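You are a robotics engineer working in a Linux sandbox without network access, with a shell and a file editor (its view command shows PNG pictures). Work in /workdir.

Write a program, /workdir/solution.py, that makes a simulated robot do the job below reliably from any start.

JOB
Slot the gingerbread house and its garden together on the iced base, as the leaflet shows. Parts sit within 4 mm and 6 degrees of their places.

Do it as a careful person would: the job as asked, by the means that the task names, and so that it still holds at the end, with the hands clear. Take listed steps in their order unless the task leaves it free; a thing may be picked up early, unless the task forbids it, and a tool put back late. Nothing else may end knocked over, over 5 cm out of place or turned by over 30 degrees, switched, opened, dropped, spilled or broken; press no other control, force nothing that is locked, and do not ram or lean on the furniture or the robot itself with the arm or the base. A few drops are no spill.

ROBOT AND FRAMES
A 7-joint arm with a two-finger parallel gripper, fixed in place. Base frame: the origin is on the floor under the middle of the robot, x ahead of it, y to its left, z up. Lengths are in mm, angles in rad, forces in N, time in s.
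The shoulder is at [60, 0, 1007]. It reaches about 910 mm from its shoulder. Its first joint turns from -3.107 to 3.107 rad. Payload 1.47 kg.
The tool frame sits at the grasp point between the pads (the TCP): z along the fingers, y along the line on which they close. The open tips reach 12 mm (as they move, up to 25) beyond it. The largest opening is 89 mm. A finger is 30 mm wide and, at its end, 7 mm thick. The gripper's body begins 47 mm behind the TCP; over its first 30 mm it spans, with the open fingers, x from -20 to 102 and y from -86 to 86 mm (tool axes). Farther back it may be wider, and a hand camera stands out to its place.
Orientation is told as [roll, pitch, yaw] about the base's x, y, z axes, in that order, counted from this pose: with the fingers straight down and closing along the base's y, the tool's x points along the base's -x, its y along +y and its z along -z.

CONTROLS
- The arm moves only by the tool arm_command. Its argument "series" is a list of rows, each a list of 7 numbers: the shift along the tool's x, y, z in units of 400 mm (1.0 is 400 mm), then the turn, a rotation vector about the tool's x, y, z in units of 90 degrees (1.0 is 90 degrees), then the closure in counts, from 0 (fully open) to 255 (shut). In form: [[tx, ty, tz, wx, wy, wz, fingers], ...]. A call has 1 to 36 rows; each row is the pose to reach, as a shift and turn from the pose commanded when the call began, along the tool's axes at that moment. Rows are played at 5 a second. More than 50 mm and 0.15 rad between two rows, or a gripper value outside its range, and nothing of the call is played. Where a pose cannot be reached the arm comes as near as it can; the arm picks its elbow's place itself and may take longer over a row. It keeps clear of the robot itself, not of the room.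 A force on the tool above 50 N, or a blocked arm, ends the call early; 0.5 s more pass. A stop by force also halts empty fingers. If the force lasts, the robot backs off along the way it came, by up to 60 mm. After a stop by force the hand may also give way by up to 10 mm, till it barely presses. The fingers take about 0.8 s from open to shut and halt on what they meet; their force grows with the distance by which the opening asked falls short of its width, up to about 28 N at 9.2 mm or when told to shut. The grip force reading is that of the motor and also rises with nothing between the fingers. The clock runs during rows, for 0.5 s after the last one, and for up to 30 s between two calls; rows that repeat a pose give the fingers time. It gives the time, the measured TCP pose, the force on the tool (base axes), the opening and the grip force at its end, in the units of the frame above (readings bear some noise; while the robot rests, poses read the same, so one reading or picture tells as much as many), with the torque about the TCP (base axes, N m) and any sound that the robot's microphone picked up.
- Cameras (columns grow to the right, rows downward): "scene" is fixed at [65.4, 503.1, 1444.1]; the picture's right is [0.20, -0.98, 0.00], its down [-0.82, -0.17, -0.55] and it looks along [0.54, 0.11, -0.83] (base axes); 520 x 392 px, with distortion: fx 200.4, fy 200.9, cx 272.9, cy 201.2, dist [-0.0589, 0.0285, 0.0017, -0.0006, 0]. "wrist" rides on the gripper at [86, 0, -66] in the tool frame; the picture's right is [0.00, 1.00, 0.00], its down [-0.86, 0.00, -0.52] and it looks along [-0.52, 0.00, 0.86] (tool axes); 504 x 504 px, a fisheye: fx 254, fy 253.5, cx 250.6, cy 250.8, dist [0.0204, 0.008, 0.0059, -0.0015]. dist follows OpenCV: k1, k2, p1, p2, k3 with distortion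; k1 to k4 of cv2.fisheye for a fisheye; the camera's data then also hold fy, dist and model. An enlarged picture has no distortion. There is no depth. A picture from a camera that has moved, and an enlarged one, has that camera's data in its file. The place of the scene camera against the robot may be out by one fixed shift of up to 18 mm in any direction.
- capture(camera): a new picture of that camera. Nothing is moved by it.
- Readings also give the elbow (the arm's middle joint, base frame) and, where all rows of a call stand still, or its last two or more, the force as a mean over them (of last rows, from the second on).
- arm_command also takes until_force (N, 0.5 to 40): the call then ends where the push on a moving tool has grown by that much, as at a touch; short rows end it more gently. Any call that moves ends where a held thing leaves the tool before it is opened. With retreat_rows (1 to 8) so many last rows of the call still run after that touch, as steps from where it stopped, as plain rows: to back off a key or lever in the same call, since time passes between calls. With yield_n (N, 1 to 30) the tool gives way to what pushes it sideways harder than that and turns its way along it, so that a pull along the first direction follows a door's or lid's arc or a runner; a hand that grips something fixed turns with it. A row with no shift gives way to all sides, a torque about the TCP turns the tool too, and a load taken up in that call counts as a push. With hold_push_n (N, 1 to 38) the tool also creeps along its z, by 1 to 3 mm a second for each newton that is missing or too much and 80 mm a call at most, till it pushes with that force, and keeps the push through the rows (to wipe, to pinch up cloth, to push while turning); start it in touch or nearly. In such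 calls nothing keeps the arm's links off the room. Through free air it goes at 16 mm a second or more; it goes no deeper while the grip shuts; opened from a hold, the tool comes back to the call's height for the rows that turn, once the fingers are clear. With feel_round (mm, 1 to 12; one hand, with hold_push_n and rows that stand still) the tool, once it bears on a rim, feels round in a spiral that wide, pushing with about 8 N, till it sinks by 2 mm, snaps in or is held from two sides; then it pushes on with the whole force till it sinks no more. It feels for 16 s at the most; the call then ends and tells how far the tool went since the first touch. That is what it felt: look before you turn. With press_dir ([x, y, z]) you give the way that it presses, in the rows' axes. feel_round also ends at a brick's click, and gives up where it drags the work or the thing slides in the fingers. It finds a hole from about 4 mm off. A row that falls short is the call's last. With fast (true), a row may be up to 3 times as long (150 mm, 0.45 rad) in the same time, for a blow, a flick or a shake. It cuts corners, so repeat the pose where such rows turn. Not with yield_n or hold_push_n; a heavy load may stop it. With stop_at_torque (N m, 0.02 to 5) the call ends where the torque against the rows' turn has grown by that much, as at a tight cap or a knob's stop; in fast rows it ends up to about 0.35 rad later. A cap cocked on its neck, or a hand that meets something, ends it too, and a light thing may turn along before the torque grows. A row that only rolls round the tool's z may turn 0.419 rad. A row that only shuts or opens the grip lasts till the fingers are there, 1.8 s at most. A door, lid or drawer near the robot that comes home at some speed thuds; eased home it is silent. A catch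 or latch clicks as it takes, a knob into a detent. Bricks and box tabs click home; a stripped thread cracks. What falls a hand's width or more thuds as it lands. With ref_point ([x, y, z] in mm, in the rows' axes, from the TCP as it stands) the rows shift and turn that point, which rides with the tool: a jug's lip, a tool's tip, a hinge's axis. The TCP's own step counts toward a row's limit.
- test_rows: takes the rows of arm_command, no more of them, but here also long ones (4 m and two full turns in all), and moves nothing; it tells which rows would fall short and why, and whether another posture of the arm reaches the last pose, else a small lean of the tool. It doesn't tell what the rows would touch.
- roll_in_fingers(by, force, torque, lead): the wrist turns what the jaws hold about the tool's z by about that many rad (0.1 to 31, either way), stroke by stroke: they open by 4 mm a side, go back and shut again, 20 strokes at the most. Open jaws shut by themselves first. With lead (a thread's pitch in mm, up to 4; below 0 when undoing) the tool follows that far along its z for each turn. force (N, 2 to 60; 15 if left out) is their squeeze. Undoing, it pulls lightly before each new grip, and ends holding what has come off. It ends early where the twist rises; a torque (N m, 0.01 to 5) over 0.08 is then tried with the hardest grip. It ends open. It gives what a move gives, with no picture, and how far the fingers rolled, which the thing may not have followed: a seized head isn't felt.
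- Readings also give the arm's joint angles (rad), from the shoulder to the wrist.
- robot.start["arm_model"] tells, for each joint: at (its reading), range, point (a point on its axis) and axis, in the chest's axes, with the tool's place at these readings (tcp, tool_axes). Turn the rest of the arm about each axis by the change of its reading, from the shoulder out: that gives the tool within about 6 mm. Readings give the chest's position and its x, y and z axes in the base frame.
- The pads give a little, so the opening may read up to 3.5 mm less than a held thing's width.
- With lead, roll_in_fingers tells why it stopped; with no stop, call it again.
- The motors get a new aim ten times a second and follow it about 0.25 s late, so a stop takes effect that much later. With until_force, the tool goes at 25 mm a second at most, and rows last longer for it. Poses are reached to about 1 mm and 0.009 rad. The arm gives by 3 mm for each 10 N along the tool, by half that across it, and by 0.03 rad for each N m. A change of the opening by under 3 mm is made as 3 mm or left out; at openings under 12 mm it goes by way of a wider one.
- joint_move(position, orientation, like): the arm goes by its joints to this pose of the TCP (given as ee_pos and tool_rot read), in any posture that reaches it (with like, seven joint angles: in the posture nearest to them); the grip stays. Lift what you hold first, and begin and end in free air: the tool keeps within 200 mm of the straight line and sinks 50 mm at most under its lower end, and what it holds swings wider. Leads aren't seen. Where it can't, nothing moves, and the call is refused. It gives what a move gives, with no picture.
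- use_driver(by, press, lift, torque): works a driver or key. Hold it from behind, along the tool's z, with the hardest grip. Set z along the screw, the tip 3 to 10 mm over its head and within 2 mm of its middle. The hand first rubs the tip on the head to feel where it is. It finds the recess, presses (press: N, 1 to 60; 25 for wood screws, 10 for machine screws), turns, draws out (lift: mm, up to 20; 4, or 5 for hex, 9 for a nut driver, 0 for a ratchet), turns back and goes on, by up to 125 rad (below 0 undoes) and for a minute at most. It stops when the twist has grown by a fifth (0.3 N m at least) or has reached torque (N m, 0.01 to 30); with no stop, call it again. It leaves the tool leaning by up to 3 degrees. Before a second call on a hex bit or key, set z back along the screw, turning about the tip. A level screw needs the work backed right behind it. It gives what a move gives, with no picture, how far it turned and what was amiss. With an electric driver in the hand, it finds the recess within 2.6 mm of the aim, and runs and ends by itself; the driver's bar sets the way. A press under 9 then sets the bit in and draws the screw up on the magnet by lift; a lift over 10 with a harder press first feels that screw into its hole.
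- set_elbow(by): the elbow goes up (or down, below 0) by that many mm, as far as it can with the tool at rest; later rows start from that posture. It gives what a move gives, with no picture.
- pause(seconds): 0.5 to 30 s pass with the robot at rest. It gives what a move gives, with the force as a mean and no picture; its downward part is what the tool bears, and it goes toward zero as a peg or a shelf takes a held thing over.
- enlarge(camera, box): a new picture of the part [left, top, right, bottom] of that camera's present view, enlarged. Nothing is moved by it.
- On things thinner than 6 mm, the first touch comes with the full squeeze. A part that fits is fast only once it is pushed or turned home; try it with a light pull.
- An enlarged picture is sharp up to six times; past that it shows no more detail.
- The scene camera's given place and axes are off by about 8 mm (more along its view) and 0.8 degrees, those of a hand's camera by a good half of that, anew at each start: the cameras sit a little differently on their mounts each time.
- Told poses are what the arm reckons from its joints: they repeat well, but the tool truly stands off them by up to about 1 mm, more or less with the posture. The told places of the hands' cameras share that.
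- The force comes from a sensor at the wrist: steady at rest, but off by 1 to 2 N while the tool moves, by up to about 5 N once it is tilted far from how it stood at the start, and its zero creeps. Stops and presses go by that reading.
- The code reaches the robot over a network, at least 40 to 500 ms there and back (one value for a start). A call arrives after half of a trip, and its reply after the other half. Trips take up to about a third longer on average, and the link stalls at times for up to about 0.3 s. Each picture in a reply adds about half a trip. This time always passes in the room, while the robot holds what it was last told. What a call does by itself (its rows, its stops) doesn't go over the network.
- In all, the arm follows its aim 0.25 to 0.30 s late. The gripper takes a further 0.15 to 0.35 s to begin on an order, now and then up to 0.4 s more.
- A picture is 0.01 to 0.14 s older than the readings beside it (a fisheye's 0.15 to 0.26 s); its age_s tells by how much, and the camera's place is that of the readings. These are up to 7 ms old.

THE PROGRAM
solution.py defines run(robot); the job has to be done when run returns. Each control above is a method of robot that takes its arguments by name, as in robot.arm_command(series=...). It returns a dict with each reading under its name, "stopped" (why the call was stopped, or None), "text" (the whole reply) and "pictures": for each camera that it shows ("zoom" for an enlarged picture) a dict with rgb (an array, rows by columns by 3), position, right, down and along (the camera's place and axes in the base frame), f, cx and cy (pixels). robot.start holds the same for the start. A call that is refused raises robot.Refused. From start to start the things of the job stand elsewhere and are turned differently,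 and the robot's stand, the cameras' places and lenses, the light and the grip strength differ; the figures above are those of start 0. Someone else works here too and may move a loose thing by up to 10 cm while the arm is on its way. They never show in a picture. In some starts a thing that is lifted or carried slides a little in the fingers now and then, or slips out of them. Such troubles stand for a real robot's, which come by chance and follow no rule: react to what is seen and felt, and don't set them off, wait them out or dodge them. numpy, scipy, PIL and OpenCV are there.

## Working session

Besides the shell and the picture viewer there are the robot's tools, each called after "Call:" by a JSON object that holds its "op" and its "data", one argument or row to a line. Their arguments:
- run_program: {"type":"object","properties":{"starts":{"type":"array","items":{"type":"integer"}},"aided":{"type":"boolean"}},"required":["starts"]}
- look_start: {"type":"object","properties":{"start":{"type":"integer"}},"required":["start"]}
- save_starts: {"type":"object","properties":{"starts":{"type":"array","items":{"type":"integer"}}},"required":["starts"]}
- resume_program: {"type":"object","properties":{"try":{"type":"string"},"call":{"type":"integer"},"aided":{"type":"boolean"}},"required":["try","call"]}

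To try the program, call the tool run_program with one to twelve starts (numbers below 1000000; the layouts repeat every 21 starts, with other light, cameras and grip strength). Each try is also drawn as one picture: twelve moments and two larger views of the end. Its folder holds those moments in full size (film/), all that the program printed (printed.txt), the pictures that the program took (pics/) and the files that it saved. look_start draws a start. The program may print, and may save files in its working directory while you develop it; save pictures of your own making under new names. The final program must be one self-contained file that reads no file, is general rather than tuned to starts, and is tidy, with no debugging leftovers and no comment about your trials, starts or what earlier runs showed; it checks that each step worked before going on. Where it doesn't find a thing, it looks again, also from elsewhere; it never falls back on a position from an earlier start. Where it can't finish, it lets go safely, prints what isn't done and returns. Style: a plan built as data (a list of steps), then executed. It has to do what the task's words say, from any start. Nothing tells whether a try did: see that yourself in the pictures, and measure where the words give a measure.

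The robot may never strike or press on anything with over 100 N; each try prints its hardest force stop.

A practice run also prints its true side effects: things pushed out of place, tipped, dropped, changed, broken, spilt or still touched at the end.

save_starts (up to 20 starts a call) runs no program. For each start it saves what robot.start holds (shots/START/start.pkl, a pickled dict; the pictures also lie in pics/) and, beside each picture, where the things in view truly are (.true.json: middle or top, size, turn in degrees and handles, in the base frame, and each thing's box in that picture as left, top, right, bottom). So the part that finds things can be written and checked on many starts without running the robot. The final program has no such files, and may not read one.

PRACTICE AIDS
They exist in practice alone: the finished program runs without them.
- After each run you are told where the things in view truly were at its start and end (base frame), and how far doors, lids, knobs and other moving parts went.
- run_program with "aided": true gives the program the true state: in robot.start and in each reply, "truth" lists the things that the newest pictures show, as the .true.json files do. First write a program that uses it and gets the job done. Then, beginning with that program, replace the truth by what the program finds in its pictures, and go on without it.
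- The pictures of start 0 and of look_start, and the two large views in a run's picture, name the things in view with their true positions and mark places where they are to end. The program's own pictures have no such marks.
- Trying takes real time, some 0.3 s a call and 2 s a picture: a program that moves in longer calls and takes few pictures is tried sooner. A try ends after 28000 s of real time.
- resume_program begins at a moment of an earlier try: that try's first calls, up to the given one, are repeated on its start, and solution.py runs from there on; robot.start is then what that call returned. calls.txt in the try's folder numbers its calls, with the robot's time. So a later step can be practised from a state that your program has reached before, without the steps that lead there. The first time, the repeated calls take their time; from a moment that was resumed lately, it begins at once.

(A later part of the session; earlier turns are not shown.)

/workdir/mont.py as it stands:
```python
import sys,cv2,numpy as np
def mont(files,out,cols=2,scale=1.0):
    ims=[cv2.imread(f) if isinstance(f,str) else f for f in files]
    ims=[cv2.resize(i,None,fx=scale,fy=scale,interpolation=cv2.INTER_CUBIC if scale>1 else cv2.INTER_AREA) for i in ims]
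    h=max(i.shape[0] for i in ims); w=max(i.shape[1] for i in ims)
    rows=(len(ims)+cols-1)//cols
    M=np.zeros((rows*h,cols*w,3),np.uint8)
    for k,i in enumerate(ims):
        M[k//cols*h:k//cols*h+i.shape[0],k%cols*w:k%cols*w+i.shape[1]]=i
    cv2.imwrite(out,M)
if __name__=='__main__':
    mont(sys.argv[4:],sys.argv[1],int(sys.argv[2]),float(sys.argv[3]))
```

```bash
cd /workdir && cat src/80_build.py dev/hooks.py dev/mkresume.py dev/log.sh
```

```text
# ---------------------------------------------------------------------------------------------
# Doing the steps
# ---------------------------------------------------------------------------------------------

# A part is in once it is this near the bottom. If it meets the rim, it is tried again this far
# along and across the pads.
SEATED = 4.5
PROBES = [(0, 0), (1.2, 0), (-1.2, 0), (0, 0.9), (0, -0.9), (2.3, 0.4), (-2.3, -0.4),
          (1.2, -1), (-1.2, 1), (1.2, 1), (-1.2, -1), (3.4, 0), (-3.4, 0)]


class Builder:
    """Carries out the plan."""

    def __init__(self, robot):
        self.arm = Arm(robot)
        self.kinematics = self.arm.kinematics
        self.mover = Mover(self.arm, [])
        self.scene = Scene(Eyes(robot, self.arm), self.mover)
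        self.base = self.scene.base

    def prepare(self):
        self.arm.fingers(gap_for(THICK))
        views = self.scene.survey()
        for part in self.scene.parts:
            if part.step.board is None:
                self.scene.find(part, views)
        self.draw_rack_near()

    def draw_rack_near(self):
        """Pulls the rack round a little by one of its parts, if its far parts are hard to reach."""
        rack, kinematics = self.scene.boards["rack"], self.kinematics
        load = self.scene.load(rack)
        others = [body for body in self.scene.bodies if body not in load and body is not self.scene.table]
        far = [part for part in load[1:] if part.kind in (WALLS, GABLES)]
        middle = shift(*RACK.centre)

        def moved(x, y, degrees):
            return rack.pose @ middle @ spot(x, y, 0, degrees * DEG) @ inverse(middle)

        def effort(x, y, degrees):
            total = 3 * any((x, y, degrees)) + np.hypot(x, y) / 30 + abs(degrees) / 15
            for part in far:
                grips, _, costs = grips_of(part.kind)
                poses = moved(x, y, degrees) @ part.local @ grips[grips[:, 2, 2] < -0.7]
                total += np.min(costs[grips[:, 2, 2] < -0.7] + 2 * leaning(poses)
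                                + 2 * kinematics.strain(shift(z=25) @ poses))
            return total

        shifts = [(0, 0)] + [tuple(point) for radius in (20, 38) for point in circle(radius, 0, 0, 7, np.pi, 2 * np.pi)]
        moves = sorted(((*point, degrees) for point in shifts for degrees in range(-21, 22, 7)),
                       key=lambda move: effort(*move))
        for move in moves[:moves.index((0, 0, 0))]:
            way = steps_through([rack.pose, moved(*move)], 8, 0.05)
            if clearance(RACK, way, others, 7).min() >= min(6, clearance(RACK, rack.pose, others, 7)[0] - 1):
                return self.drag(rack, way[-1])

    def drag(self, board, goal):
        """Slides a board over the table by a part that stands in it."""
        for handle in [part for part in self.scene.load(board)[1:] if part.kind is FENCES]:
            transfer = choose_transfer(self.kinematics, handle, [handle.pose], 0, self.scene.bodies)
            if transfer:
                self.grasp(handle, transfer)
                way = steps_through([board.pose, goal], 2, 0.01)
                self.arm.follow([T @ handle.local @ transfer.grip for T in way], step=3, swing=0.02, until_force=25)
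                board.local = self.arm.pose @ inverse(handle.local @ transfer.grip)
                self.let_go(transfer.width)
                return self.scene.find_board(board, self.scene.measure_board)

    def grasp(self, part, transfer):
        """Looks at the part on the way to it, and closes the fingers on it."""
        arm = self.arm
        arm.fingers(gap_for(transfer.width))
        for back, reach in ((2.5 * STANDOFF, 10), (STANDOFF, 6)):
            T = part.pose @ transfer.grip @ shift(z=-back)
            if back == STANDOFF or self.kinematics.postures(T)[1][0] < np.inf:
                self.mover.travel(T)
                if not self.scene.measure(part, reach):
                    raise Trouble(f"the {part.name} isn't where it was")
        T = part.pose @ transfer.grip
        if not arm.follow([T @ shift(z=4 - STANDOFF), T], step=4.5, until_force=4.5):
            self.let_go(transfer.width)
            raise Trouble(f"the fingers met something at the {part.name}")
        lean = np.arctan2(*part.pose[2, 1:3])
        if transfer.width < 10 and DEG < abs(lean) < 12 * DEG:
            part.local = part.local @ shift(z=5) @ turn(X, -lean) @ shift(z=-5)
            arm.follow([part.pose @ transfer.grip], step=3, swing=0.04, until_force=4.5)
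        arm.fingers(transfer.width - part.kind.squeeze)
        if not arm.holds or abs(arm.opening - transfer.width) > 2.5:
            self.let_go(transfer.width)
            raise Trouble(f"the fingers missed the {part.name}")

    def let_go(self, width):
        self.arm.fingers(gap_for(width))
        self.arm.follow([self.arm.aim @ shift(z=-STANDOFF)], step=10)

    def pick(self, part):
        """Takes the part up, with a grip that also suits its place."""
        arm, step = self.arm, part.step

        def best(turns):
            goals = [self.base.pose @ step.place @ T for T in turns]
            return choose_transfer(self.kinematics, part, goals, step.entry, self.scene.bodies)

        transfer = best(part.kind.symmetries)
        if part.kind is SNOWMEN and part.parent is not self.base:
            askew = best([turn(Z, angle * DEG) for angle in range(30, 360, 30)])
            if askew and (not transfer or askew.cost + 4 < transfer.cost):
                transfer = askew
        if not transfer:
            raise Trouble(f"no grip suits the {part.name}")
        self.place = inverse(self.base.pose) @ transfer.goal
        rise = (step.entry if part.parent is self.base else STOCK_DEPTH) + 9
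        self.grasp(part, transfer)
        Hold(arm.tool, part, transfer)
        if not arm.follow([shift(z=rise) @ arm.aim], step=4):
            raise Trouble(f"the {part.name} didn't come up")

    def put(self, part):
        """Sets the held part in its place, lets go and looks at it."""
        self.seat(part, self.place)
        width = part.parent.width
        part.put(self.base.pose @ self.place, self.base)
        self.let_go(width)
        if not self.scene.examine(part, from_here=True):
            raise Trouble(f"the {part.name} isn't where it was put")

    def sits(self, part):
        distance, angle = part.error(self.base)
        return part.parent is self.base and distance < 3 and angle < 4.5 * DEG

    def recover(self, part):
        """Finds out how things stand after a trouble."""
        arm, scene = self.arm, self.scene
        if part.rides_on(arm.tool):
            if arm.holds:
                return scene.find_board(self.base, scene.measure_board)
            part.put(part.pose)
            scene.forget(part)
            arm.fingers(gap_for(THICK))
        elif part in scene.bodies:
            if part.parent:
                scene.find_board(part.parent, scene.measure_board)
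            if not scene.examine(part):
                scene.forget(part)

    def achieve(self, part):
        """Works on one step till its part sits in its place."""
        for _ in range(6):
            try:
                if part not in self.scene.bodies:
                    self.scene.find(part)
                if not self.sits(part):
                    if not part.rides_on(self.arm.tool):
                        self.pick(part)
                    self.put(part)
                if self.sits(part):
                    return
            except Trouble:
                with suppress(Trouble):
                    self.recover(part)
        raise Trouble(f"the {part.name} can't be put in its place")

    def seat(self, part, place):
        """Brings the held part over its place, lines it up by sight and lowers it by touch."""
        arm, hold, entry = self.arm, part.parent, part.step.entry
        rims = [entry] + [DEPTH] * (entry > 2 * DEPTH)

        def over(level, offset=(0, 0)):
            T = self.base.pose @ place @ shift(z=level) @ inverse(part.pose) @ arm.pose
            return shift(*(T @ hold.local)[:3, :2] @ offset) @ T

        def height():
            return between(self.base.pose @ place, part.pose)[2]

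        def up():
            return (self.base.pose @ place)[:3, 2]

        def look(least_slip=None):
            if not arm.holds or not self.scene.measure_held(part, least_slip):
                raise Trouble(f"the {part.name} or the base is gone")

        def lower(level, offset, step):
            return arm.follow([over(height() - 1, offset), over(level, offset)], step=step, until_force=3)

        def probe(offset):
            for rim in rims:
                if height() > rim + 9:
                    if not lower(rim + 5, offset, 1.8):
                        return
                    look()
                for _ in range(3):
                    if height() > rim and apart(arm.pose, over(height()))[1] > 0.3 * DEG:
                        arm.settle(over(rim + 5, offset), up())
            lower(-2, offset, 0.9)
            if part.kind.hard and SEATED < height() < DEPTH + 3 and arm.holds:
                arm.send([arm.aim] * 3, hold_push_n=5, feel_round=3, press_dir=(-up() @ arm.aim[:3, :3]).tolist())

        self.mover.travel(over(entry + 18))
        look(4)
        if apart(arm.pose, over(entry + 12))[0] > 8:
            arm.follow([over(entry + 14)], step=4)
        for offset in PROBES:
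            probe(offset)
            if height() < SEATED and arm.holds:
                return
            for rim in rims:
                if 1.5 < abs(height() - rim) < 6:
                    hold.local = hold.local @ shift(z=rim - height())
            arm.follow([over(height() + 4.5)], step=2)
            look(3)
        raise Trouble(f"the {part.name} won't go in")

    def build(self):
        self.prepare()
        for part in self.scene.parts:
            self.achieve(part)
        for part in self.scene.parts:
            self.scene.examine(part)


def run(robot):
    Builder(robot).build()


# ---- development hooks ----
import pickle, traceback, time as _time
np.set_printoptions(precision=2, suppress=True, linewidth=200)
DEV = dict(n=0, t=0.0, truth={}, log=open('dev.log', 'w'))
def LOG(*a):
    print('%6.1f' % DEV['t'], *a, file=DEV['log'], flush=True)
def dg(s): return np.r_[s[:3], s[3:] / DEG]
def _draw(view, outlines):
    im = np.ascontiguousarray(view.picture['rgb'][..., ::-1]).copy()
    for o in outlines:
        if o.view is not view: continue
        u = view.project(carry(o.body.pose, o.points)); m = o.matched()
        for p, g in zip(u, m):
            cv2.circle(im, tuple(np.clip(np.round(p * 4), -9999, 9999).astype(int).tolist()), 4, (255, 255, 0) if g > .3 else (255, 0, 255), -1, cv2.LINE_AA, 2)
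    return cv2.resize(im, (504, 504 * im.shape[0] // im.shape[1]))
_fit = Fit.__init__
def _fit2(self, views, bodies, free, scenery, reach, priors=None):
    before = {f: f.local for f in free}; t0 = _time.process_time()
    DEV['n'] += 1
    _fit(self, views, bodies, free, scenery, reach, priors)
    ims = [_draw(v, self.outlines) for v in views[:4]]; h = max(i.shape[0] for i in ims)
    cv2.imwrite('fit%03d.jpg' % DEV['n'], np.hstack([np.pad(i, ((0, h - i.shape[0]), (0, 0), (0, 0))) for i in ims]), [1, 88])
    sup = ' '.join('%s %d/%.2f' % (b.name.replace(' ', '_'), *self.support(b)) for b in bodies if self.support(b)[0] > 0 or b in free or b.parent in free and type(b.parent) is Hold)
    LOG('  fit%03d' % DEV['n'], '%.1fs' % (_time.process_time() - t0), sup[:230])
    for f in list(free)[:3]:
        LOG('       ', getattr(f, 'name', type(f).__name__), dg(between(before[f], f.local)), ('IH %s sd %s' % (dg(between(f.first, f.local)), dg(self.spread(f)))) if type(f) is Hold else '')
Fit.__init__ = _fit2
_vote = vote
def vote(views, pattern, *a):
    s, T = _vote(views, pattern, *a); LOG('  vote', len(views), len(pattern), '%.2f' % s, T[:2, 3], '%.0f' % (bearing(T[:, 0]) / DEG)); return s, T
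_take = Arm.take
def _take2(self, reply, aim=None):
    DEV['t'] = reply['t']; DEV['reply'] = reply; _take(self, reply, aim)
    if self.stopped: LOG('  STOP', str(self.stopped)[:70], reply['ft_force'], 'w', self.opening)
    elif aim is not None and apart(aim, self.pose)[0] > 3: LOG('  SHORT', dg(between(aim, self.pose)), self.joints, reply['text'][-150:].replace('\n', ' '))
Arm.take = _take2
_choose = choose_transfer
def choose_transfer(k, part, *a):
    t0 = _time.process_time(); tr = _choose(k, part, *a)
    LOG('  grip', None if tr is None else (tr.grip[:3, 3].round(), tr.grip[:3, 0].round(1), 'lean %.0f %.0f cost %.1f' % (lean_of(part.pose @ tr.grip) / DEG, lean_of(tr.goal @ tr.grip) / DEG, tr.cost)), '%.1fs' % (_time.process_time() - t0)); return tr
def _wrap(cls, name, after=None):
    f = getattr(cls, name)
    def g(self, *a, **k):
        r = f(self, *a, **k); after(self, a, k, r); return r
    setattr(cls, name, g)
def _held(arm):
    B = DEV['B']
    for p in B.scene.parts:
        if p.rides_on(arm.tool):
            return min((dg(between(B.base.pose @ p.step.place @ y, p.pose)) for y in p.kind.symmetries), key=lambda s: abs(s[3:]).max())
_wrap(Arm, 'follow', lambda s, a, k, r: k.get('until_force') and LOG('  guarded', r, _held(s), DEV['reply']['ft_force']))
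_wrap(Arm, 'settle', lambda s, a, k, r: LOG('  settle', _held(s)))
_wrap(Arm, 'fingers', lambda s, a, k, r: s.holds and LOG('  closed', s.opening, 'F', DEV['reply']['grip_force'], 'joints', s.joints))
_wrap(Scene, 'measure_held', lambda s, a, k, r: LOG('  held', _held(s.mover.arm), 'IH', dg(between(a[0].parent.first, a[0].parent.local)).round(1), 'w', s.mover.arm.opening, _truth(a[0])))
_wrap(Scene, 'examine', lambda s, a, k, r: LOG('  examined', r, min((dg(between(s.base.pose @ a[0].step.place @ y, a[0].pose)) for y in a[0].kind.symmetries), key=lambda s: abs(s[3:]).max()).round(1), _truth(a[0])))
_wrap(Scene, 'hunches', lambda s, a, k, r: LOG('  hunches', np.round(r[:6]).tolist()))
_wrap(Scene, 'find_nose', lambda s, a, k, r: LOG('  nose', r, a[0].position, a[0].pose[:3, 2], '%.1f' % (bearing(a[0].pose[:, 0]) / DEG)))
_wrap(Builder, 'drag', lambda s, a, k, r: LOG('  dragged, off goal', dg(between(a[1], a[0].pose))))
_route = Mover.route
def _route2(self, goal):
    t0 = _time.process_time(); r = _route(self, goal)
    if len(r) > 1: LOG('  route', (r[0][:3, 3] - self.arm.pose[:3, 3]).round(), (r[-2][:3, 3] - goal[:3, 3]).round(), '%.1fs' % (_time.process_time() - t0))
    return r
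Mover.route = _route2
_move = Builder.achieve
def _move2(self, part, *a):
    LOG('MOVE', part.name); r = _move(self, part, *a)
    LOG('DONE', part.name, min((dg(between(self.base.pose @ part.step.place @ y, part.pose)) for y in part.kind.symmetries), key=lambda s: abs(s[3:]).max())); return r
Builder.achieve = _move2
_trouble = Trouble.__init__
def _trouble2(self, *a):
    LOG('TROUBLE', *a); _trouble(self, *a)
    if 'arm didn' in a[0] and not DEV['B'].arm.holds and any(p.rides_on(DEV['B'].arm.tool) for p in DEV['B'].scene.parts) and DEV.get('halt', 1):
        for k in ('scene', 'wrist'): DEV['B'].scene.eyes.look(k)
        DEV['B'].scene.eyes.look('scene', around(DEV['B'].base, 200)); raise SystemError('dropped')
Trouble.__init__ = _trouble2
_init = Builder.__init__
def _init2(self, robot): DEV['B'] = self; _init(self, robot)
Builder.__init__ = _init2
_run = run
def run(robot):
    try: _run(robot)
    except Exception as e:
        LOG(traceback.format_exc()); print('EXC', repr(e))
_elbow = Arm.raise_elbow
def _elbow2(self):
    q, t = self.joints, DEV['t']; _elbow(self); LOG('  elbow', q, self.joints, '%.1fs' % (DEV['t'] - t))
Arm.raise_elbow = _elbow2
_wrap(Arm, 'jump', lambda s, a, k, r: LOG('  jump', r, s.joints))
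def pack(v): return dict(pic=v.picture, cam='wrist' if v.camera is DEV['B'].scene.eyes.cameras['wrist'] else 'scene', carrier=v.carrier.local, hand=v.hand.local, w=round(DEV['B'].arm.opening))
DEV['looks'] = []
def _look_after(s, a, k, v):
    B = DEV['B']
    DEV['looks'].append(dict(cam=a[0], carrier=v.carrier.local, hand=v.hand.local, w=round(s.arm.opening), t=DEV['t'], fit=DEV['n'] + 1, camlocal=v.camera.local, gains=v.camera.gains,
                             bodies=[(b.name, b.pose, getattr(b.parent, 'name', None if b.parent is None else 'held')) for b in B.scene.bodies]))
    pickle.dump(DEV['looks'], open('looks.pkl', 'wb'))
_wrap(Eyes, 'look', _look_after)

def _truth(p):
    """the true middle in the part's believed frame, and true yaw and tilt"""
    c = carry(p.pose, p.shape.centre); key = p.name.split()[-1]
    ts = [x for x in DEV['truth'] if key in x['name'] and np.linalg.norm(np.array(x['centre']) - c) < 30]
    if not ts: return ''
    x = min(ts, key=lambda x: np.linalg.norm(np.array(x['centre']) - c))
    return 'TRUE %s yaw %.1f tilt %s' % (carry(inverse(p.pose), x['centre']).round(1) - p.shape.centre.round(1), (x['yaw'] - bearing(p.pose[:, 0]) / DEG + 90) % 180 - 90, x['tilt'])
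class _Spy:
    def __init__(s, r): s.r = r
    def note(s, x): DEV['truth'] = x.get('truth', []) + [t for t in DEV['truth'] if DEV.get('tt') == DEV['t']]; DEV['tt'] = DEV['t']; return x
    def capture(s, **k): return s.note(s.r.capture(**k))
    def enlarge(s, **k): return s.note(s.r.enlarge(**k))
_wrap(Eyes, '__init__', lambda s, a, k, r: setattr(s, 'robot', _Spy(s.robot)))
_wrap(Scene, 'measure', lambda s, a, k, r: LOG('  measured', r, _truth(a[0])))

# ---- resuming ----
DEV['calls'] = 0; DEV['states'] = []
class _Robot:
    def __init__(s, r):
        s._r, s.start, s.Refused = r, dict(r.start), r.Refused
        if 'STATE' in globals():
            s.start.update(STATE['start']); DEV['calls'] = STATE['call']
            s.start['pictures'] = {k: s.capture(camera=k)['pictures'][k] for k in ('scene', 'wrist')}
    def __getattr__(s, name):
        f = getattr(s._r, name)
        def g(**k):
            DEV['calls'] += 1; r = f(**k)
            if 'sound' in r['text'].lower() or 'hear' in r['text'].lower(): LOG('  SOUND', [l for l in r['text'].split('\n') if 'sound' in l.lower() or 'hear' in l.lower()])
            return r
        return g
_run2 = run
def run(robot): _run2(_Robot(robot))
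def _dump(B):
    s = B.arm.robot.start
    DEV['states'].append(dict(t=DEV['t'], call=DEV['calls'], start={k: s[k] for k in ('arm_model', 'chest axes', 'chest position')},
        cams={k: (c.local, c.gains) for k, c in B.scene.eyes.cameras.items()},
        bodies=[(b.name, b.pose, getattr(b.parent, 'name', None)) for b in B.scene.bodies]))
    pickle.dump(DEV['states'], open('states.pkl', 'wb'))
_move3 = Builder.achieve
def _move4(self, part, *a):
    if not self.sits(part): _dump(self)
    return _move3(self, part, *a)
Builder.achieve = _move4
def _restore(self):
    sc = self.scene; named = {b.name: b for b in sc.parts + list(sc.boards.values()) + [sc.table, sc.leaflet]}
    for k, (T, g) in STATE['cams'].items(): sc.eyes.cameras[k].local, sc.eyes.cameras[k].gains = T, g
    for n, T, p in STATE['bodies']: named[n].put(T)
    for n, T, p in STATE['bodies']:
        named[n].put(T, named.get(p)); sc.know(named[n])
if 'STATE' in globals(): Builder.prepare = _restore
"""mkresume.py RUN t [RUN t ...]: writes dev/_state.py with the believed state at the first look after time t; prints the call to resume from"""
exec(open('/workdir/dev/S.py').read())
import base64
run,t=sys.argv[1],float(sys.argv[2])
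start=run.split('start')[1]
if os.path.exists(f'/workdir/runs/{run}/states.pkl'):
    S=min(pickle.load(open(f'/workdir/runs/{run}/states.pkl','rb')),key=lambda s:abs(s['t']-t))
else:
    L=looks(run); k=max(k for k,l in enumerate(L) if l['t']<=t+0.05)
    s0=pickle.load(open(f'/workdir/shots/{start}/start.pkl','rb'))
    cams={l['cam']:(l['camlocal'],l['gains']) for l in L[:k+2]}
    calls=[l.split() for l in open(f'/workdir/runs/{run}/calls.txt')]
    S=dict(t=t,bodies=L[k+1]['bodies'],cams=cams,start={k:s0[k] for k in ('arm_model','chest axes','chest position')},call=max(int(c[0]) for c in calls if float(c[1])<=t+0.05))
open('/workdir/dev/_state.py','w').write('import pickle, base64\nSTATE = pickle.loads(base64.b64decode(%r))\n'%base64.b64encode(pickle.dumps(S)))
print('resume at call',S['call'],'t',S['t'])
#!/bin/bash
# log.sh run [pattern]
grep -v '^ *[0-9.]* \{8\}' /workdir/runs/$1/dev.log | grep -E "${2:-MOVE|DONE|TROUBLE|STOP|SHORT|Error|examined|nose|dragged|line }" | cut -c1-${3:-150}
```

View /workdir/start0/pics/000_scene.png

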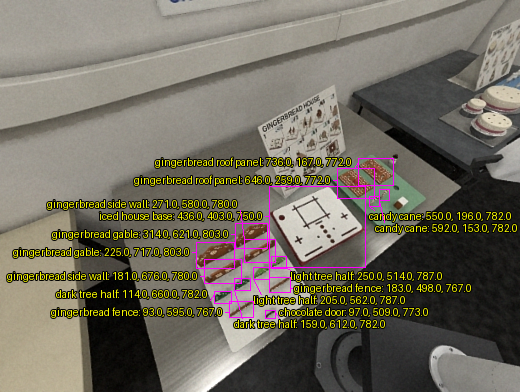

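View /workdir/start0/pics/000_wrist.png

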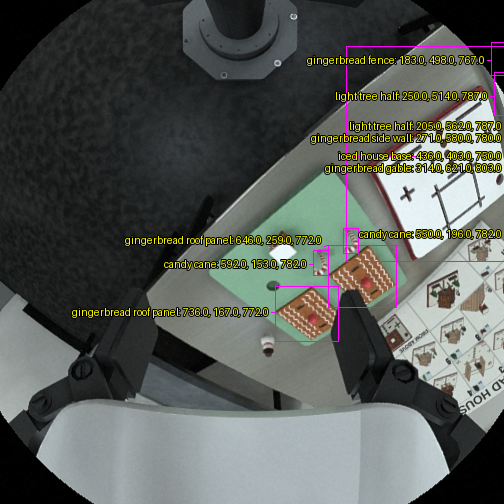

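```bash
cd /workdir && cat dev/x13.py dev/x14.py dev/S.py; ls runs; ls runs/022* | head -30; ls v | tail -20
```

```text
_look0 = Eyes.look
def _look1(self, name, points=None):
    A = self.arm.pose; v = _look0(self, name, points)
    if name == 'wrist': LOG('  PIC-READ', dg(between(A, self.arm.pose)), 'aim-read', dg(between(A, self.arm.aim)))
    return v
Eyes.look = _look1
def _exp(self):
    self.prepare(); arm = self.arm; sc = self.scene
    part = next(p for p in sc.parts if p.name == 'right side wall')
    self.pick(part); place = self.place
    def over(height, x=0.0, y=0.0, yaw=0.0): return self.base.pose @ place @ spot(x, y, height, yaw * DEG) @ inverse(part.pose) @ arm.pose
    def height(): return between(self.base.pose @ place, part.pose)[2]
    def ft():
        r = DEV['reply']; R = part.pose[:3, :3]; return np.r_[np.array(r['ft_force']) @ R, 1000 * np.array(r['ft_torque']) @ R]
    self.mover.travel(over(26)); sc.measure_held(part, 4)
    LOG('TEXT', DEV['reply']['text'])
    for dx, dy in [(2.5, 0), (-2.5, 0), (0, 2), (1, 0), (-1, 0), (0, 0)]:
        LOG('TRIAL', dx, dy)
        arm.follow([over(13)], step=3); sc.measure_held(part)
        A = arm.pose; arm.take(arm.robot.pause(seconds=1), arm.aim); LOG('  PAUSE-PIC', dg(between(A, arm.pose)))
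        arm.settle(over(13, dx, dy), Z); f0 = ft()
        for h in np.arange(11.8, 0, -1.2):
            arm.send([over(h, dx, dy)] * 3); d = ft() - f0
            LOG('  STEP %.1f' % h, _held(arm)[:3], d[:3], d[3:].round())
            if d[2] > 2.5 or abs(d[4]) > 120: break
        sc.eyes.look('wrist', around(part, 10)); LOG('  RESULT', _truth(part))
    LOG('TEXT', DEV['reply']['text'])
Builder.build = _exp

_look0 = Eyes.look
def _look1(self, name, points=None):
    A = self.arm.pose; v = _look0(self, name, points)
    if name == 'wrist': LOG('  PIC-READ', dg(between(A, self.arm.pose)), self.arm.joints)
    return v
Eyes.look = _look1
def _exp(self):
    self.prepare(); arm = self.arm; sc = self.scene
    P = {p.name: p for p in sc.parts}
    c = P['left candy cane']; tray = sc.boards['tray']
    sc.measure_board(tray)
    for _ in self.mover.vantages(carry(c.pose, (30, 0, 35)), [170] * 3, c):
        v = sc.eyes.look('wrist', around(tray, 0)); sc.fit([v], [tray], {tray: UNDER_HAND}, 4)
        for q in (c, P['right candy cane']): sc.eyes.look('wrist', around(q, 3)); LOG('CANE', _truth(q))
    for name in ('left roof panel', 'right roof panel', 'chimney'):
        q = P[name]
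        for _ in self.mover.vantages(carry(q.pose, q.shape.centre), [200] * 2, q): sc.eyes.look('wrist', around(sc.base, 0)); LOG(name, _truth(q))
    f = P['left fence']
    tr = choose_transfer(self.kinematics, f, [f.pose], 0, sc.bodies)
    self.mover.travel(f.pose @ tr.grip @ shift(z=-45)); sc.measure(f, 8); arm.follow([f.pose @ tr.grip], step=4, until_force=5)
    for count in (238, 241, 243, 243, 245, 245, 246, 246, 247, 247, 248, 248, 249, 249, 250):
        arm.closure = count; arm.send([arm.aim]); a = arm.opening, DEV['reply']['grip_force']
        arm.fingers(16); LOG('GRIP', count, a, arm.opening)
    self.let_go(6)
    for count in (230, 240, 244, 246, 248, 249, 250, 251, 252):
        arm.closure = count; arm.send([arm.aim]); a = arm.opening, DEV['reply']['grip_force']
        arm.fingers(16); LOG('FREE', count, a, arm.opening)
Builder.build = _exp
"""offline helpers on top of the sources"""
import glob,sys,os,json,pickle,time
for _f in sorted(glob.glob('/workdir/src/[0-9]*.py')): exec(compile(open(_f).read(),_f,'exec'),globals())
sys.path.insert(0,'/workdir')
from mont import mont
np.set_printoptions(precision=2,suppress=True,linewidth=200)
def loadpic(f):
    d=json.load(open(f[:-4]+'.json'))
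    for k in ('position','right','down','along','dist'):
        if k in d: d[k]=np.array(d[k],float)
    d['rgb']=cv2.imread(f)[...,::-1].copy(); d['file']=f; return d
def loadrun(r,kind=''):
    return [loadpic(f) for f in sorted(glob.glob(f'/workdir/runs/{r}/pics/*{kind}.png'),key=lambda f:int(os.path.basename(f).split('_')[0]))]
MOUNT0=pose(Rotation.from_matrix(np.array([[0,1,0],[-0.8557,0,-0.5175],[-0.5175,0,0.8557]]).T).as_matrix(),[86.15,0.1,-66.4])
def wview(pic,cam,w=89):
    tool=Frame(told_pose(pic)@inverse(MOUNT0)); return View(pic,cam,tool,Body('hand',hand(int(round(w)))[0],np.eye(4),tool))
def draw(view,outlines,s=1.0):
    im=cv2.resize(np.ascontiguousarray(view.picture['rgb'][...,::-1]),None,fx=s,fy=s,interpolation=cv2.INTER_CUBIC)
    for o in outlines:
        if o.view is not view: continue
        u=view.project(carry(o.body.pose,o.points)); m=o.matched() if o.places is not None else np.zeros(len(u))
        for k,(p,g) in enumerate(zip(u,m)):
            cv2.circle(im,tuple(np.round(((p+.5)*s-.5)*4).astype(int).tolist()),4,(255,255,0) if g>.3 else (255,0,255),-1,cv2.LINE_AA,2)
    return im
def ortho(view,T,x0,x1,y0,y1,s):
    xs=np.arange(x0,x1,1/s)+.5/s; ys=np.arange(y1,y0,-1/s)-.5/s
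    A,B=np.meshgrid(xs,ys); u=view.project(carry(T,np.stack([A,B,0*A],-1))).astype(np.float32)
    return cv2.remap(np.ascontiguousarray(view.picture['rgb'][...,::-1]),u[...,0],u[...,1],cv2.INTER_CUBIC)
def grid(im,x0,x1,y0,y1,s,step=10,lab=20):
    ov=im.copy()
    for x in range(int(np.ceil(x0/step))*step,int(x1)+1,step):
        u=int(round((x-x0)*s-.5)); cv2.line(ov,(u,0),(u,im.shape[0]),(255,255,0),1)
    for y in range(int(np.ceil(y0/step))*step,int(y1)+1,step):
        v=int(round((y1-y)*s-.5)); cv2.line(ov,(0,v),(im.shape[1],v),(255,255,0),1)
    im=cv2.addWeighted(ov,0.3,im,0.7,0)
    for x in range(int(np.ceil(x0/lab))*lab,int(x1)+1,lab): cv2.putText(im,str(x),(int((x-x0)*s)+1,12),0,0.4,(0,255,255),1)
    for y in range(int(np.ceil(y0/lab))*lab,int(y1)+1,lab): cv2.putText(im,str(y),(1,int((y1-y)*s)-2),0,0.4,(0,255,255),1)
    return im
def looks(run):
    """the views that Eyes.look took, with the bodies as then believed"""
    L=pickle.load(open(f'/workdir/runs/{run}/looks.pkl','rb'))
    files=sorted(glob.glob(f'/workdir/runs/{run}/pics/*.png'),key=lambda f:int(os.path.basename(f).split('_')[0]))
    files=[f for f in files if not os.path.basename(f).startswith('000_')]
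    files=files[len(files)-len(L):]
    for l,f in zip(L,files): l['file']=f
    return L
def lview(l):
    c=Camera(l['camlocal']); c.gains=l['gains']
    return View(loadpic(l['file']),c,Frame(l['carrier']),Body('hand',hand(l['w'])[l['cam']=='scene'],l['hand']))
def lbodies(l):
    sh={s.label:s.kind.shape for s in PLAN}|dict(table=TABLE,base=BASE,rack=RACK,tray=TRAY,leaflet=LEAFLET)
    B={n:Body(n,sh[n],T) for n,T,p in l['bodies']}
    for n,T,p in l['bodies']:
        if p in B: B[n].put(T,B[p])
    return B
002_start0
003_start0
004_start0
005_start0
006_start0
007_start0
008_start0
009_start1
010_start7
011_start0
011_start1
012_start0
012_start7
013_start1
013_start10
013_start2
013_start3
013_start4
013_start5
013_start6
013_start8
014_start0
014_start2
014_start3
014_start4
014_start5
014_start8
015_start2
015_start4
015_start5
015_start8
016_start0
016_start2
016_start4
016_start5
017_start2
018_start2
019_start2
020_start0
020_start4
020_start5
020_start8
021_start0
022_start4
calls.txt
dev.log
film
film.png
fit001.jpg
fit002.jpg
fit003.jpg
fit004.jpg
fit005.jpg
fit006.jpg
looks.pkl
pics
printed.txt
solution.py
a.png
b.png
cal0.npy
cam0.pkl
sc.png
wr.png
```

```bash
cd /workdir && for r in runs/021* runs/022*; do echo $r; cut -c1-200 $r/dev.log | grep -v '^ *[0-9.]* \{8\}' | head -90; done
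```

```text
runs/021_start0
 134.8   grip (array([22.,  0., 66.]), array([-1. ,  0. ,  0.2]), 'lean 10 10 cost 2.9') 3.4s
 140.3   route [0. 0. 0.] [-0.  0.  0.] 0.1s
 146.2   PIC-READ [-1.21 -0.43  0.06 -0.04 -0.16  0.06] aim-read [0. 0. 0. 0. 0. 0.]
 146.2   fit001 0.6s rack 8/0.06 right_side_wall 205/0.97 back_gable 33/0.48 front_gable 84/0.43 left_dark_tree_half 98/0.80 right_dark_tree_half 112/0.85 left_light_tree_half 63/0.88 left_fence 45/0.
 146.2   measured True TRUE [-3.   0.2 -1.3] yaw 0.1 tilt 0
 148.5   elbow [ 0.89  0.71  0.61  1.3  -0.27  1.13 -0.87] [ 1.    0.67  0.43  1.31 -0.13  1.11 -0.94] 2.3s
 150.1   PIC-READ [-0.58 -0.27 -0.43 -0.1  -0.14 -0.01] aim-read [0. 0. 0. 0. 0. 0.]
 150.1   fit002 0.5s rack 5/0.06 right_side_wall 197/0.99 door 5/0.83 back_gable 13/0.63 front_gable 87/0.43 left_dark_tree_half 88/0.74 right_dark_tree_half 120/0.84 left_light_tree_half 31/0.87 left
 150.1   measured True TRUE [-2.4 -0.2 -1.3] yaw 0.1 tilt 0
 154.3   guarded True None [-0.5, -0.3, 0.3]
 156.0   closed 5.6 F 10.4 joints [ 1.04  0.83  0.4   1.37 -0.18  0.89 -0.9 ]
 158.4   route [ -0.   0. 160.] [ 0. -0. 35.] 0.3s
 164.8   PIC-READ [-0.19  0.11  0.21 -0.    0.02  0.03] aim-read [0. 0. 0. 0. 0. 0.]
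 164.8   fit003 0.7s base 1639/0.95 right_side_wall 302/0.96 left_side_wall 348/0.86
 164.8   fit004 0.3s base 534/0.89 right_side_wall 95/0.97 left_side_wall 178/0.86
 164.8   held [-0.54  0.88 24.6  -0.04 -0.11 -0.06] IH [ 0.  -0.2 -0.  -0.   0.   0. ] w 5.6 TRUE [-1.1 -1.3 -1.1] yaw 0.5 tilt 0
 164.8 TEXT t: 164.8
ee_pos: [479.0, 378.3, 844.2]
tool_rot: [0.0, 0.171, -2.452]
ft_force: [-0.4, 0.0, -0.4]
mean force: [-0.32, 0.19, -0.79]
ft_torque: [-0.02, -0.06, -0.02]
gripper_width: 5.6
grip_force: 10.5
joint angles: [0.733, 0.358, 0.003, 2.004, -0.016, 0.609, 0.058]
elbow: [173.1, 102.0, 1263.1]
joints allow a turn about the tool's z of: [3.665, -3.84]
chest position: [-0.2, -0.0, 1006.9]
chest axes: [[1.0, 0.0, 0.0], [0.0, 1.0, 0.0], [0.0, 0.0, 1.0]]
 164.8 TRIAL 2.5 0
 168.7   PIC-READ [-0.25 -0.1  -0.   -0.    0.02  0.03] aim-read [-0.09 -0.14 -0.12 -0.01  0.07 -0.02]
 168.7   fit005 0.3s base 464/0.86 right_side_wall 96/0.98 left_side_wall 134/0.82
 168.7   held [ 0.12  0.29 12.6  -0.02 -0.14 -0.06] IH [ 0.  -0.1 -0.   0.   0.  -0. ] w 5.6 TRUE [-1.1 -1.2 -1.2] yaw 0.5 tilt 0
 171.4   PAUSE-PIC [ 0.26  0.1  -0.1   0.   -0.02 -0.03]
 173.2   settle [ 2.44  0.18 12.95  0.09  0.12  0.06]
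 174.7   STEP 11.8 [ 2.43  0.32 11.85] [ 0.08 -0.06  0.3 ] [14.  1.  0.]
 176.1   STEP 10.6 [ 2.37  0.24 10.75] [ 0.03 -0.28  0.2 ] [ 44. -10.   0.]
 177.5   STEP 9.4 [2.51 0.25 9.75] [-0.11 -0.29  0.2 ] [ 45. -24. -10.]
 179.0   STEP 8.2 [2.36 0.24 8.85] [-0.12 -0.29  0.7 ] [ 46. -38. -10.]
 180.4   STEP 7.0 [1.96 0.06 7.95] [-0.64 -0.76  2.9 ] [ 81. -28. -10.]
 180.4   PIC-READ [-0.51 -0.12  0.2   0.   -0.    0.08] aim-read [-0.42  0.02  0.61  0.06 -0.09  0.06]
 180.4   RESULT TRUE [-1.3 -1.3 -1.2] yaw 0.5 tilt 1
 180.4 TRIAL -2.5 0
 182.8   PIC-READ [-0.33 -0.31  0.09 -0.01 -0.03  0.06] aim-read [-0.3   0.03  0.02  0.06 -0.09  0.06]
 182.8   fit006 0.3s base 444/0.85 right_side_wall 98/0.97 left_side_wall 128/0.79
 182.8   held [-0.49 -0.08 13.    0.09  0.12 -0.04] IH [-0.1 -0.1 -0.  -0.   0.  -0. ] w 5.6 TRUE [-0.7 -0.7 -1.6] yaw 0.5 tilt 1
 185.4   PAUSE-PIC [ 0.31  0.31  0.01  0.01  0.03 -0.06]
 187.2   settle [-1.75 -0.44 12.8  -0.14 -0.26 -0.06]
 188.7   STEP 11.8 [-1.95 -0.67 11.8 ] [-0.03  0.28  0.1 ] [-49. -12.   0.]
 190.1   STEP 10.6 [-2.99 -0.2  10.7 ] [0.02 0.5  0.1 ] [-51.  16.   0.]
 191.5   STEP 9.4 [-3.05 -0.11 10.19] [0.13 0.15 1.  ] [-38.  96.  10.]
 193.0   STEP 8.2 [-3.09 -0.24  8.66] [ 0.65 -0.15  2.1 ] [ -3. 106.   1.]
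 194.4   STEP 7.0 [-3.18 -0.04  7.36] [0.49 0.11 2.2 ] [-12.  49.   0.]
 195.8   STEP 5.8 [-2.3  -0.38  5.76] [-0.33  0.53  1.8 ] [ 16. 129.  -9.]
 195.8   PIC-READ [-0.37 -0.13  0.15 -0.09  0.03  0.02] aim-read [ 0.28  0.18 -0.03 -0.1  -0.11 -0.06]
 195.8   RESULT TRUE [-1.3 -1.3 -0.1] yaw 0.5 tilt 2
 195.8 TRIAL 0 2
 198.2   PIC-READ [-0.14  0.1   0.28 -0.05 -0.05 -0.01] aim-read [ 0.57  0.03 -0.51 -0.1   0.02 -0.06]
 198.2   fit007 0.3s base 480/0.84 right_side_wall 96/0.98 left_side_wall 128/0.80
 198.2   held [ 1.51 -0.42 11.87 -0.12 -0.09  0.03] IH [ 0.5 -0.3 -0.   0.   0.   0.1] w 5.6 TRUE [-1.7 -1.2 -0.4] yaw 0.4 tilt 2
 200.8   PAUSE-PIC [ 0.22 -0.03 -0.26  0.05  0.05  0.01]
 202.6   settle [ 0.17  2.34 13.05  0.23 -0.38  0.08]
 204.0   STEP 11.8 [ 0.17  2.34 11.75] [-0.14 -0.01  0.2 ] [  1. -14.   0.]
 205.5   STEP 10.6 [ 0.13  2.51 10.43] [-0.29  0.12  0.3 ] [-18. -37.  11.]
 206.9   STEP 9.4 [-0.06  2.28  9.63] [-0.34 -0.1   0.9 ] [ 17. -27.   1.]
 208.3   STEP 8.2 [-0.34  2.25  8.93] [-0.78 -0.14  2.6 ] [ 30. -11.   1.]
 208.3   PIC-READ [-0.28  0.02  0.13 -0.07 -0.08 -0.01] aim-read [-0.03 -0.15  0.45  0.04 -0.27  0.04]
 208.3   RESULT TRUE [-2.1 -1.2 -0.3] yaw 0.4 tilt 1
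 208.3 TRIAL 1 0
 210.5   PIC-READ [-0.42 -0.14  0.36 -0.12 -0.08 -0.  ] aim-read [-0.28  0.08 -0.2   0.   -0.18 -0.  ]
 210.5   fit008 0.3s base 447/0.85 right_side_wall 98/0.99 left_side_wall 133/0.81
 210.5   held [-0.53  0.07 12.57  0.15  0.17 -0.04] IH [ 0.2 -0.3 -0.   0.   0.   0. ] w 5.6 TRUE [-2.  -0.9  0. ] yaw 0.5 tilt 1
 213.0   PAUSE-PIC [ 0.42  0.15 -0.36  0.12  0.08  0.  ]
 214.8   settle [ 0.69 -0.09 13.08 -0.13 -0.15  0.01]
 216.3   STEP 11.8 [ 1.03  0.01 11.58] [0.14 0.01 0.2 ] [  8.  -6. -10.]
 217.7   STEP 10.6 [ 0.99 -0.34 10.68] [-0.06 -0.08  0.2 ] [ 15. -13. -10.]
 219.2   STEP 9.4 [ 0.9  -0.14  9.38] [-0.08  0.06  0.2 ] [ -5. -22.  -0.]
 220.6   STEP 8.2 [ 1.36 -0.52  8.08] [-0.54 -0.2   1.9 ] [-13. -15. -10.]
 222.0   STEP 7.0 [ 1.39 -0.29  7.68] [-0.07 -0.07  2.4 ] [-19. -23. -10.]
 223.5   STEP 5.8 [ 0.57 -0.    6.89] [ 0.04 -0.42  3.  ] [-65. -63. -20.]
 223.5   PIC-READ [ 0.08 -0.21  0.25 -0.09 -0.04  0.03] aim-read [-0.34 -0.01  0.73 -0.01 -0.1  -0.01]
 223.5   RESULT TRUE [-0.9 -1.3 -0.1] yaw 0.5 tilt 1
 223.5 TRIAL -1 0
 225.8   PIC-READ [-0.26 -0.02  0.19 -0.03 -0.02  0.04] aim-read [ 0.36 -0.36 -0.6   0.07  0.03 -0.01]
 225.8   fit009 0.3s base 460/0.85 right_side_wall 97/0.97 left_side_wall 129/0.79
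 225.8   held [ 0.35  0.74 11.68  0.09 -0.06 -0.06] IH [-0.1 -0.2 -0.  -0.   0.   0. ] w 5.6 TRUE [-0.7 -0.6 -0.3] yaw 0.5 tilt 1
 228.4   PAUSE-PIC [ 0.12  0.03 -0.22  0.03  0.02 -0.04]
 230.3   settle [-0.54  0.09 13.02  0.07 -0.04 -0.01]
 231.7   STEP 11.8 [-0.67 -0.07 12.02] [ 0.08 -0.06 -0.  ] [ 6.  8. -0.]
 233.1   STEP 10.6 [-0.81 -0.08  9.92] [ 0.01 -0.14 -0.2 ] [20.  9. -0.]
runs/022_start4
 751.6   route [ 0.  0. 35.] [-0.  0.  0.] 0.1s
 755.5   PIC-READ [-0.13  0.05  0.53 -0.02  0.04  0.05] [-0.22  0.12 -0.34  1.81  0.05  1.22 -1.31]
 755.5   fit001 0.4s tray 267/0.96 left_candy_cane 96/0.20 right_candy_cane 112/0.23
 755.5   route [0. 0. 0.] [0. 0. 0.] 0.1s
 760.4   PIC-READ [-0.78  0.45  0.74 -0.09  0.    0.02] [-0.31 -0.09 -0.43  2.33  0.51  0.85  0.02]
 760.4   fit002 0.4s tray 241/0.99 left_candy_cane 53/0.17 right_candy_cane 85/0.23
 760.4   route [0. 0. 0.] [ 0.  0. 35.] 0.2s
 763.9   PIC-READ [-0.69 -0.03  0.61 -0.11  0.04  0.09] [-0.06  0.63 -0.2   1.54  0.19  1.42  0.69]
 763.9   fit003 0.0s tray 97/0.98
 763.9   PIC-READ [-0.03  0.01 -0.08  0.01  0.01  0.  ] [-0.06  0.63 -0.2   1.54  0.19  1.42  0.69]
 763.9 CANE TRUE [-0.8  1.  -0.7] yaw -0.2 tilt 2
 763.9   PIC-READ [ 0.  0.  0.  0.  0. -0.] [-0.06  0.63 -0.2   1.54  0.19  1.42  0.69]
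 763.9 CANE TRUE [-0.8  0.9 -0.7] yaw -0.2 tilt 2
 763.9   route [ 0. -0. 35.] [ 0. -0.  0.] 0.2s
 768.2   PIC-READ [-0.14  0.87  0.57 -0.02  0.05  0.05] [-0.04 -0.32 -0.36  2.81  0.59  0.48  1.33]
 768.2   fit004 0.0s tray 109/0.99
 768.2   PIC-READ [-0.09 -0.07 -0.05  0.    0.   -0.01] [-0.04 -0.32 -0.36  2.81  0.59  0.48  1.33]
 768.2 CANE TRUE [ 1.  -0.1  1.1] yaw -0.1 tilt 2
 768.2   PIC-READ [ 0.01  0.01  0.01 -0.    0.   -0.  ] [-0.04 -0.32 -0.36  2.81  0.59  0.48  1.33]
 768.2 CANE TRUE [ 1.  -0.2  1. ] yaw -0.1 tilt 2
 768.2   route [0. 0. 0.] [ 0. -0.  0.] 0.1s
 777.2   PIC-READ [ 0.52 -0.03  0.04 -0.02  0.02  0.02] [-0.02 -0.3  -0.39  2.77 -0.93  0.62 -1.09]
 777.2   fit005 0.1s tray 175/0.99
 777.2   PIC-READ [ 0.07 -0.12 -0.05  0.   -0.    0.  ] [-0.02 -0.3  -0.39  2.77 -0.93  0.62 -1.09]
 777.2 CANE TRUE [ 1.8 -0.4 -0.1] yaw -0.2 tilt 2
 777.2   PIC-READ [ 0.   -0.01  0.01  0.    0.    0.  ] [-0.02 -0.3  -0.39  2.77 -0.93  0.62 -1.09]
 777.2 CANE TRUE [ 1.8 -0.6  0. ] yaw -0.2 tilt 2
 777.2   route [0. 0. 0.] [0. 0. 0.] 0.1s
 781.0   PIC-READ [ 0.48 -0.17  0.48 -0.03 -0.01  0.01] [ 0.19  0.36 -0.24  1.71  0.1   1.08 -0.89]
 781.0 left roof panel TRUE [-1.  -0.2  0.6] yaw -0.3 tilt 40
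 781.0   route [ 0. -0.  0.] [0. 0. 0.] 0.1s
 785.6   PIC-READ [-0.51  0.13  0.4  -0.14  0.07  0.09] [ 0.52  0.26 -0.37  1.69  0.07  1.64  1.15]
 785.6 left roof panel TRUE [-1.  -0.2  0.6] yaw -0.3 tilt 40
 785.6   route [0. 0. 0.] [ 0. -0.  0.] 0.1s
 788.5   PIC-READ [-0.54  0.32  0.29 -0.02 -0.    0.  ] [ 0.75  0.45 -0.48  1.74 -0.27  0.91  1.68]
 788.5 right roof panel TRUE [-0.8  0.3  1.2] yaw -0.4 tilt 40
 788.5   route [ 0.  0. 35.] [ 0. -0. 35.] 0.2s
 794.5   PIC-READ [0.37 0.05 0.33 0.03 0.03 0.02] [ 0.64 -0.32 -0.57  2.43 -0.2   0.99 -1.04]
 794.5 right roof panel TRUE [-0.8  0.3  1.2] yaw -0.4 tilt 40
 796.7   PIC-READ [ 0.09  0.07  0.32 -0.02  0.01 -0.01] [ 0.61 -0.38 -0.19  2.58 -0.63  0.94 -0.52]
 796.7 chimney 
 796.7   route [0. 0. 0.] [0. 0. 0.] 0.1s
 801.1   PIC-READ [-0.4   0.36  0.34 -0.13  0.03 -0.02] [ 0.62  0.72 -0.21  1.2  -0.15  1.56  0.95]
 801.1 chimney 
 801.1   grip (array([ 0.,  0., 42.]), array([1., 0., 0.]), 'lean 0 0 cost 1.7') 0.8s
 801.1   route [0. 0. 0.] [0. 0. 0.] 0.1s
 805.3   PIC-READ [-0.56  0.76  0.44 -0.08  0.03  0.01] [ 0.92  0.41 -0.33  1.92  0.18  0.84  2.2 ]
 805.3   fit006 0.1s rack 67/0.88 left_fence 76/0.94 right_fence 44/0.75
 805.3   measured True TRUE [-0.9 -0.1 -1. ] yaw -0.2 tilt 0
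 809.0   guarded True None [-0.3, 0.5, 0.1]
 811.3 GRIP 238 (5.9, 0.1) 16.0
 814.1 GRIP 241 (5.3, 5.3) 16.0
 816.5 GRIP 243 (5.3, 5.0) 16.0
 818.9 GRIP 243 (5.3, 5.0) 16.0
 821.7 GRIP 245 (4.8, 26.1) 16.0
 824.4 GRIP 245 (4.8, 25.7) 16.0
 826.8 GRIP 246 (4.8, 26.6) 16.0
 829.4 GRIP 246 (4.8, 26.4) 16.0
 831.8 GRIP 247 (4.8, 9.4) 16.0
 834.2 GRIP 247 (4.8, 9.5) 16.0
 836.5 GRIP 248 (4.8, 26.8) 16.0
 838.9 GRIP 248 (4.8, 26.4) 16.0
 842.6 GRIP 249 (4.8, 26.7) 16.0
 844.7 GRIP 249 (4.8, 26.3) 16.0
 847.7 GRIP 250 (4.8, 26.5) 16.0
 852.7 FREE 230 (8.1, 0.1) 16.0
 855.5 FREE 240 (5.9, 0.0) 16.0
 858.2 FREE 244 (3.9, 0.0) 16.0
 860.6 FREE 246 (3.9, 0.1) 16.0
 863.0 FREE 248 (2.0, 0.0) 16.0
 865.6 FREE 249 (2.0, 0.1) 16.0
 868.0 FREE 250 (2.0, 0.1) 16.0
 870.5 FREE 251 (0.0, 22.7) 16.0
 872.9 FREE 252 (0.0, 22.7) 16.0
```

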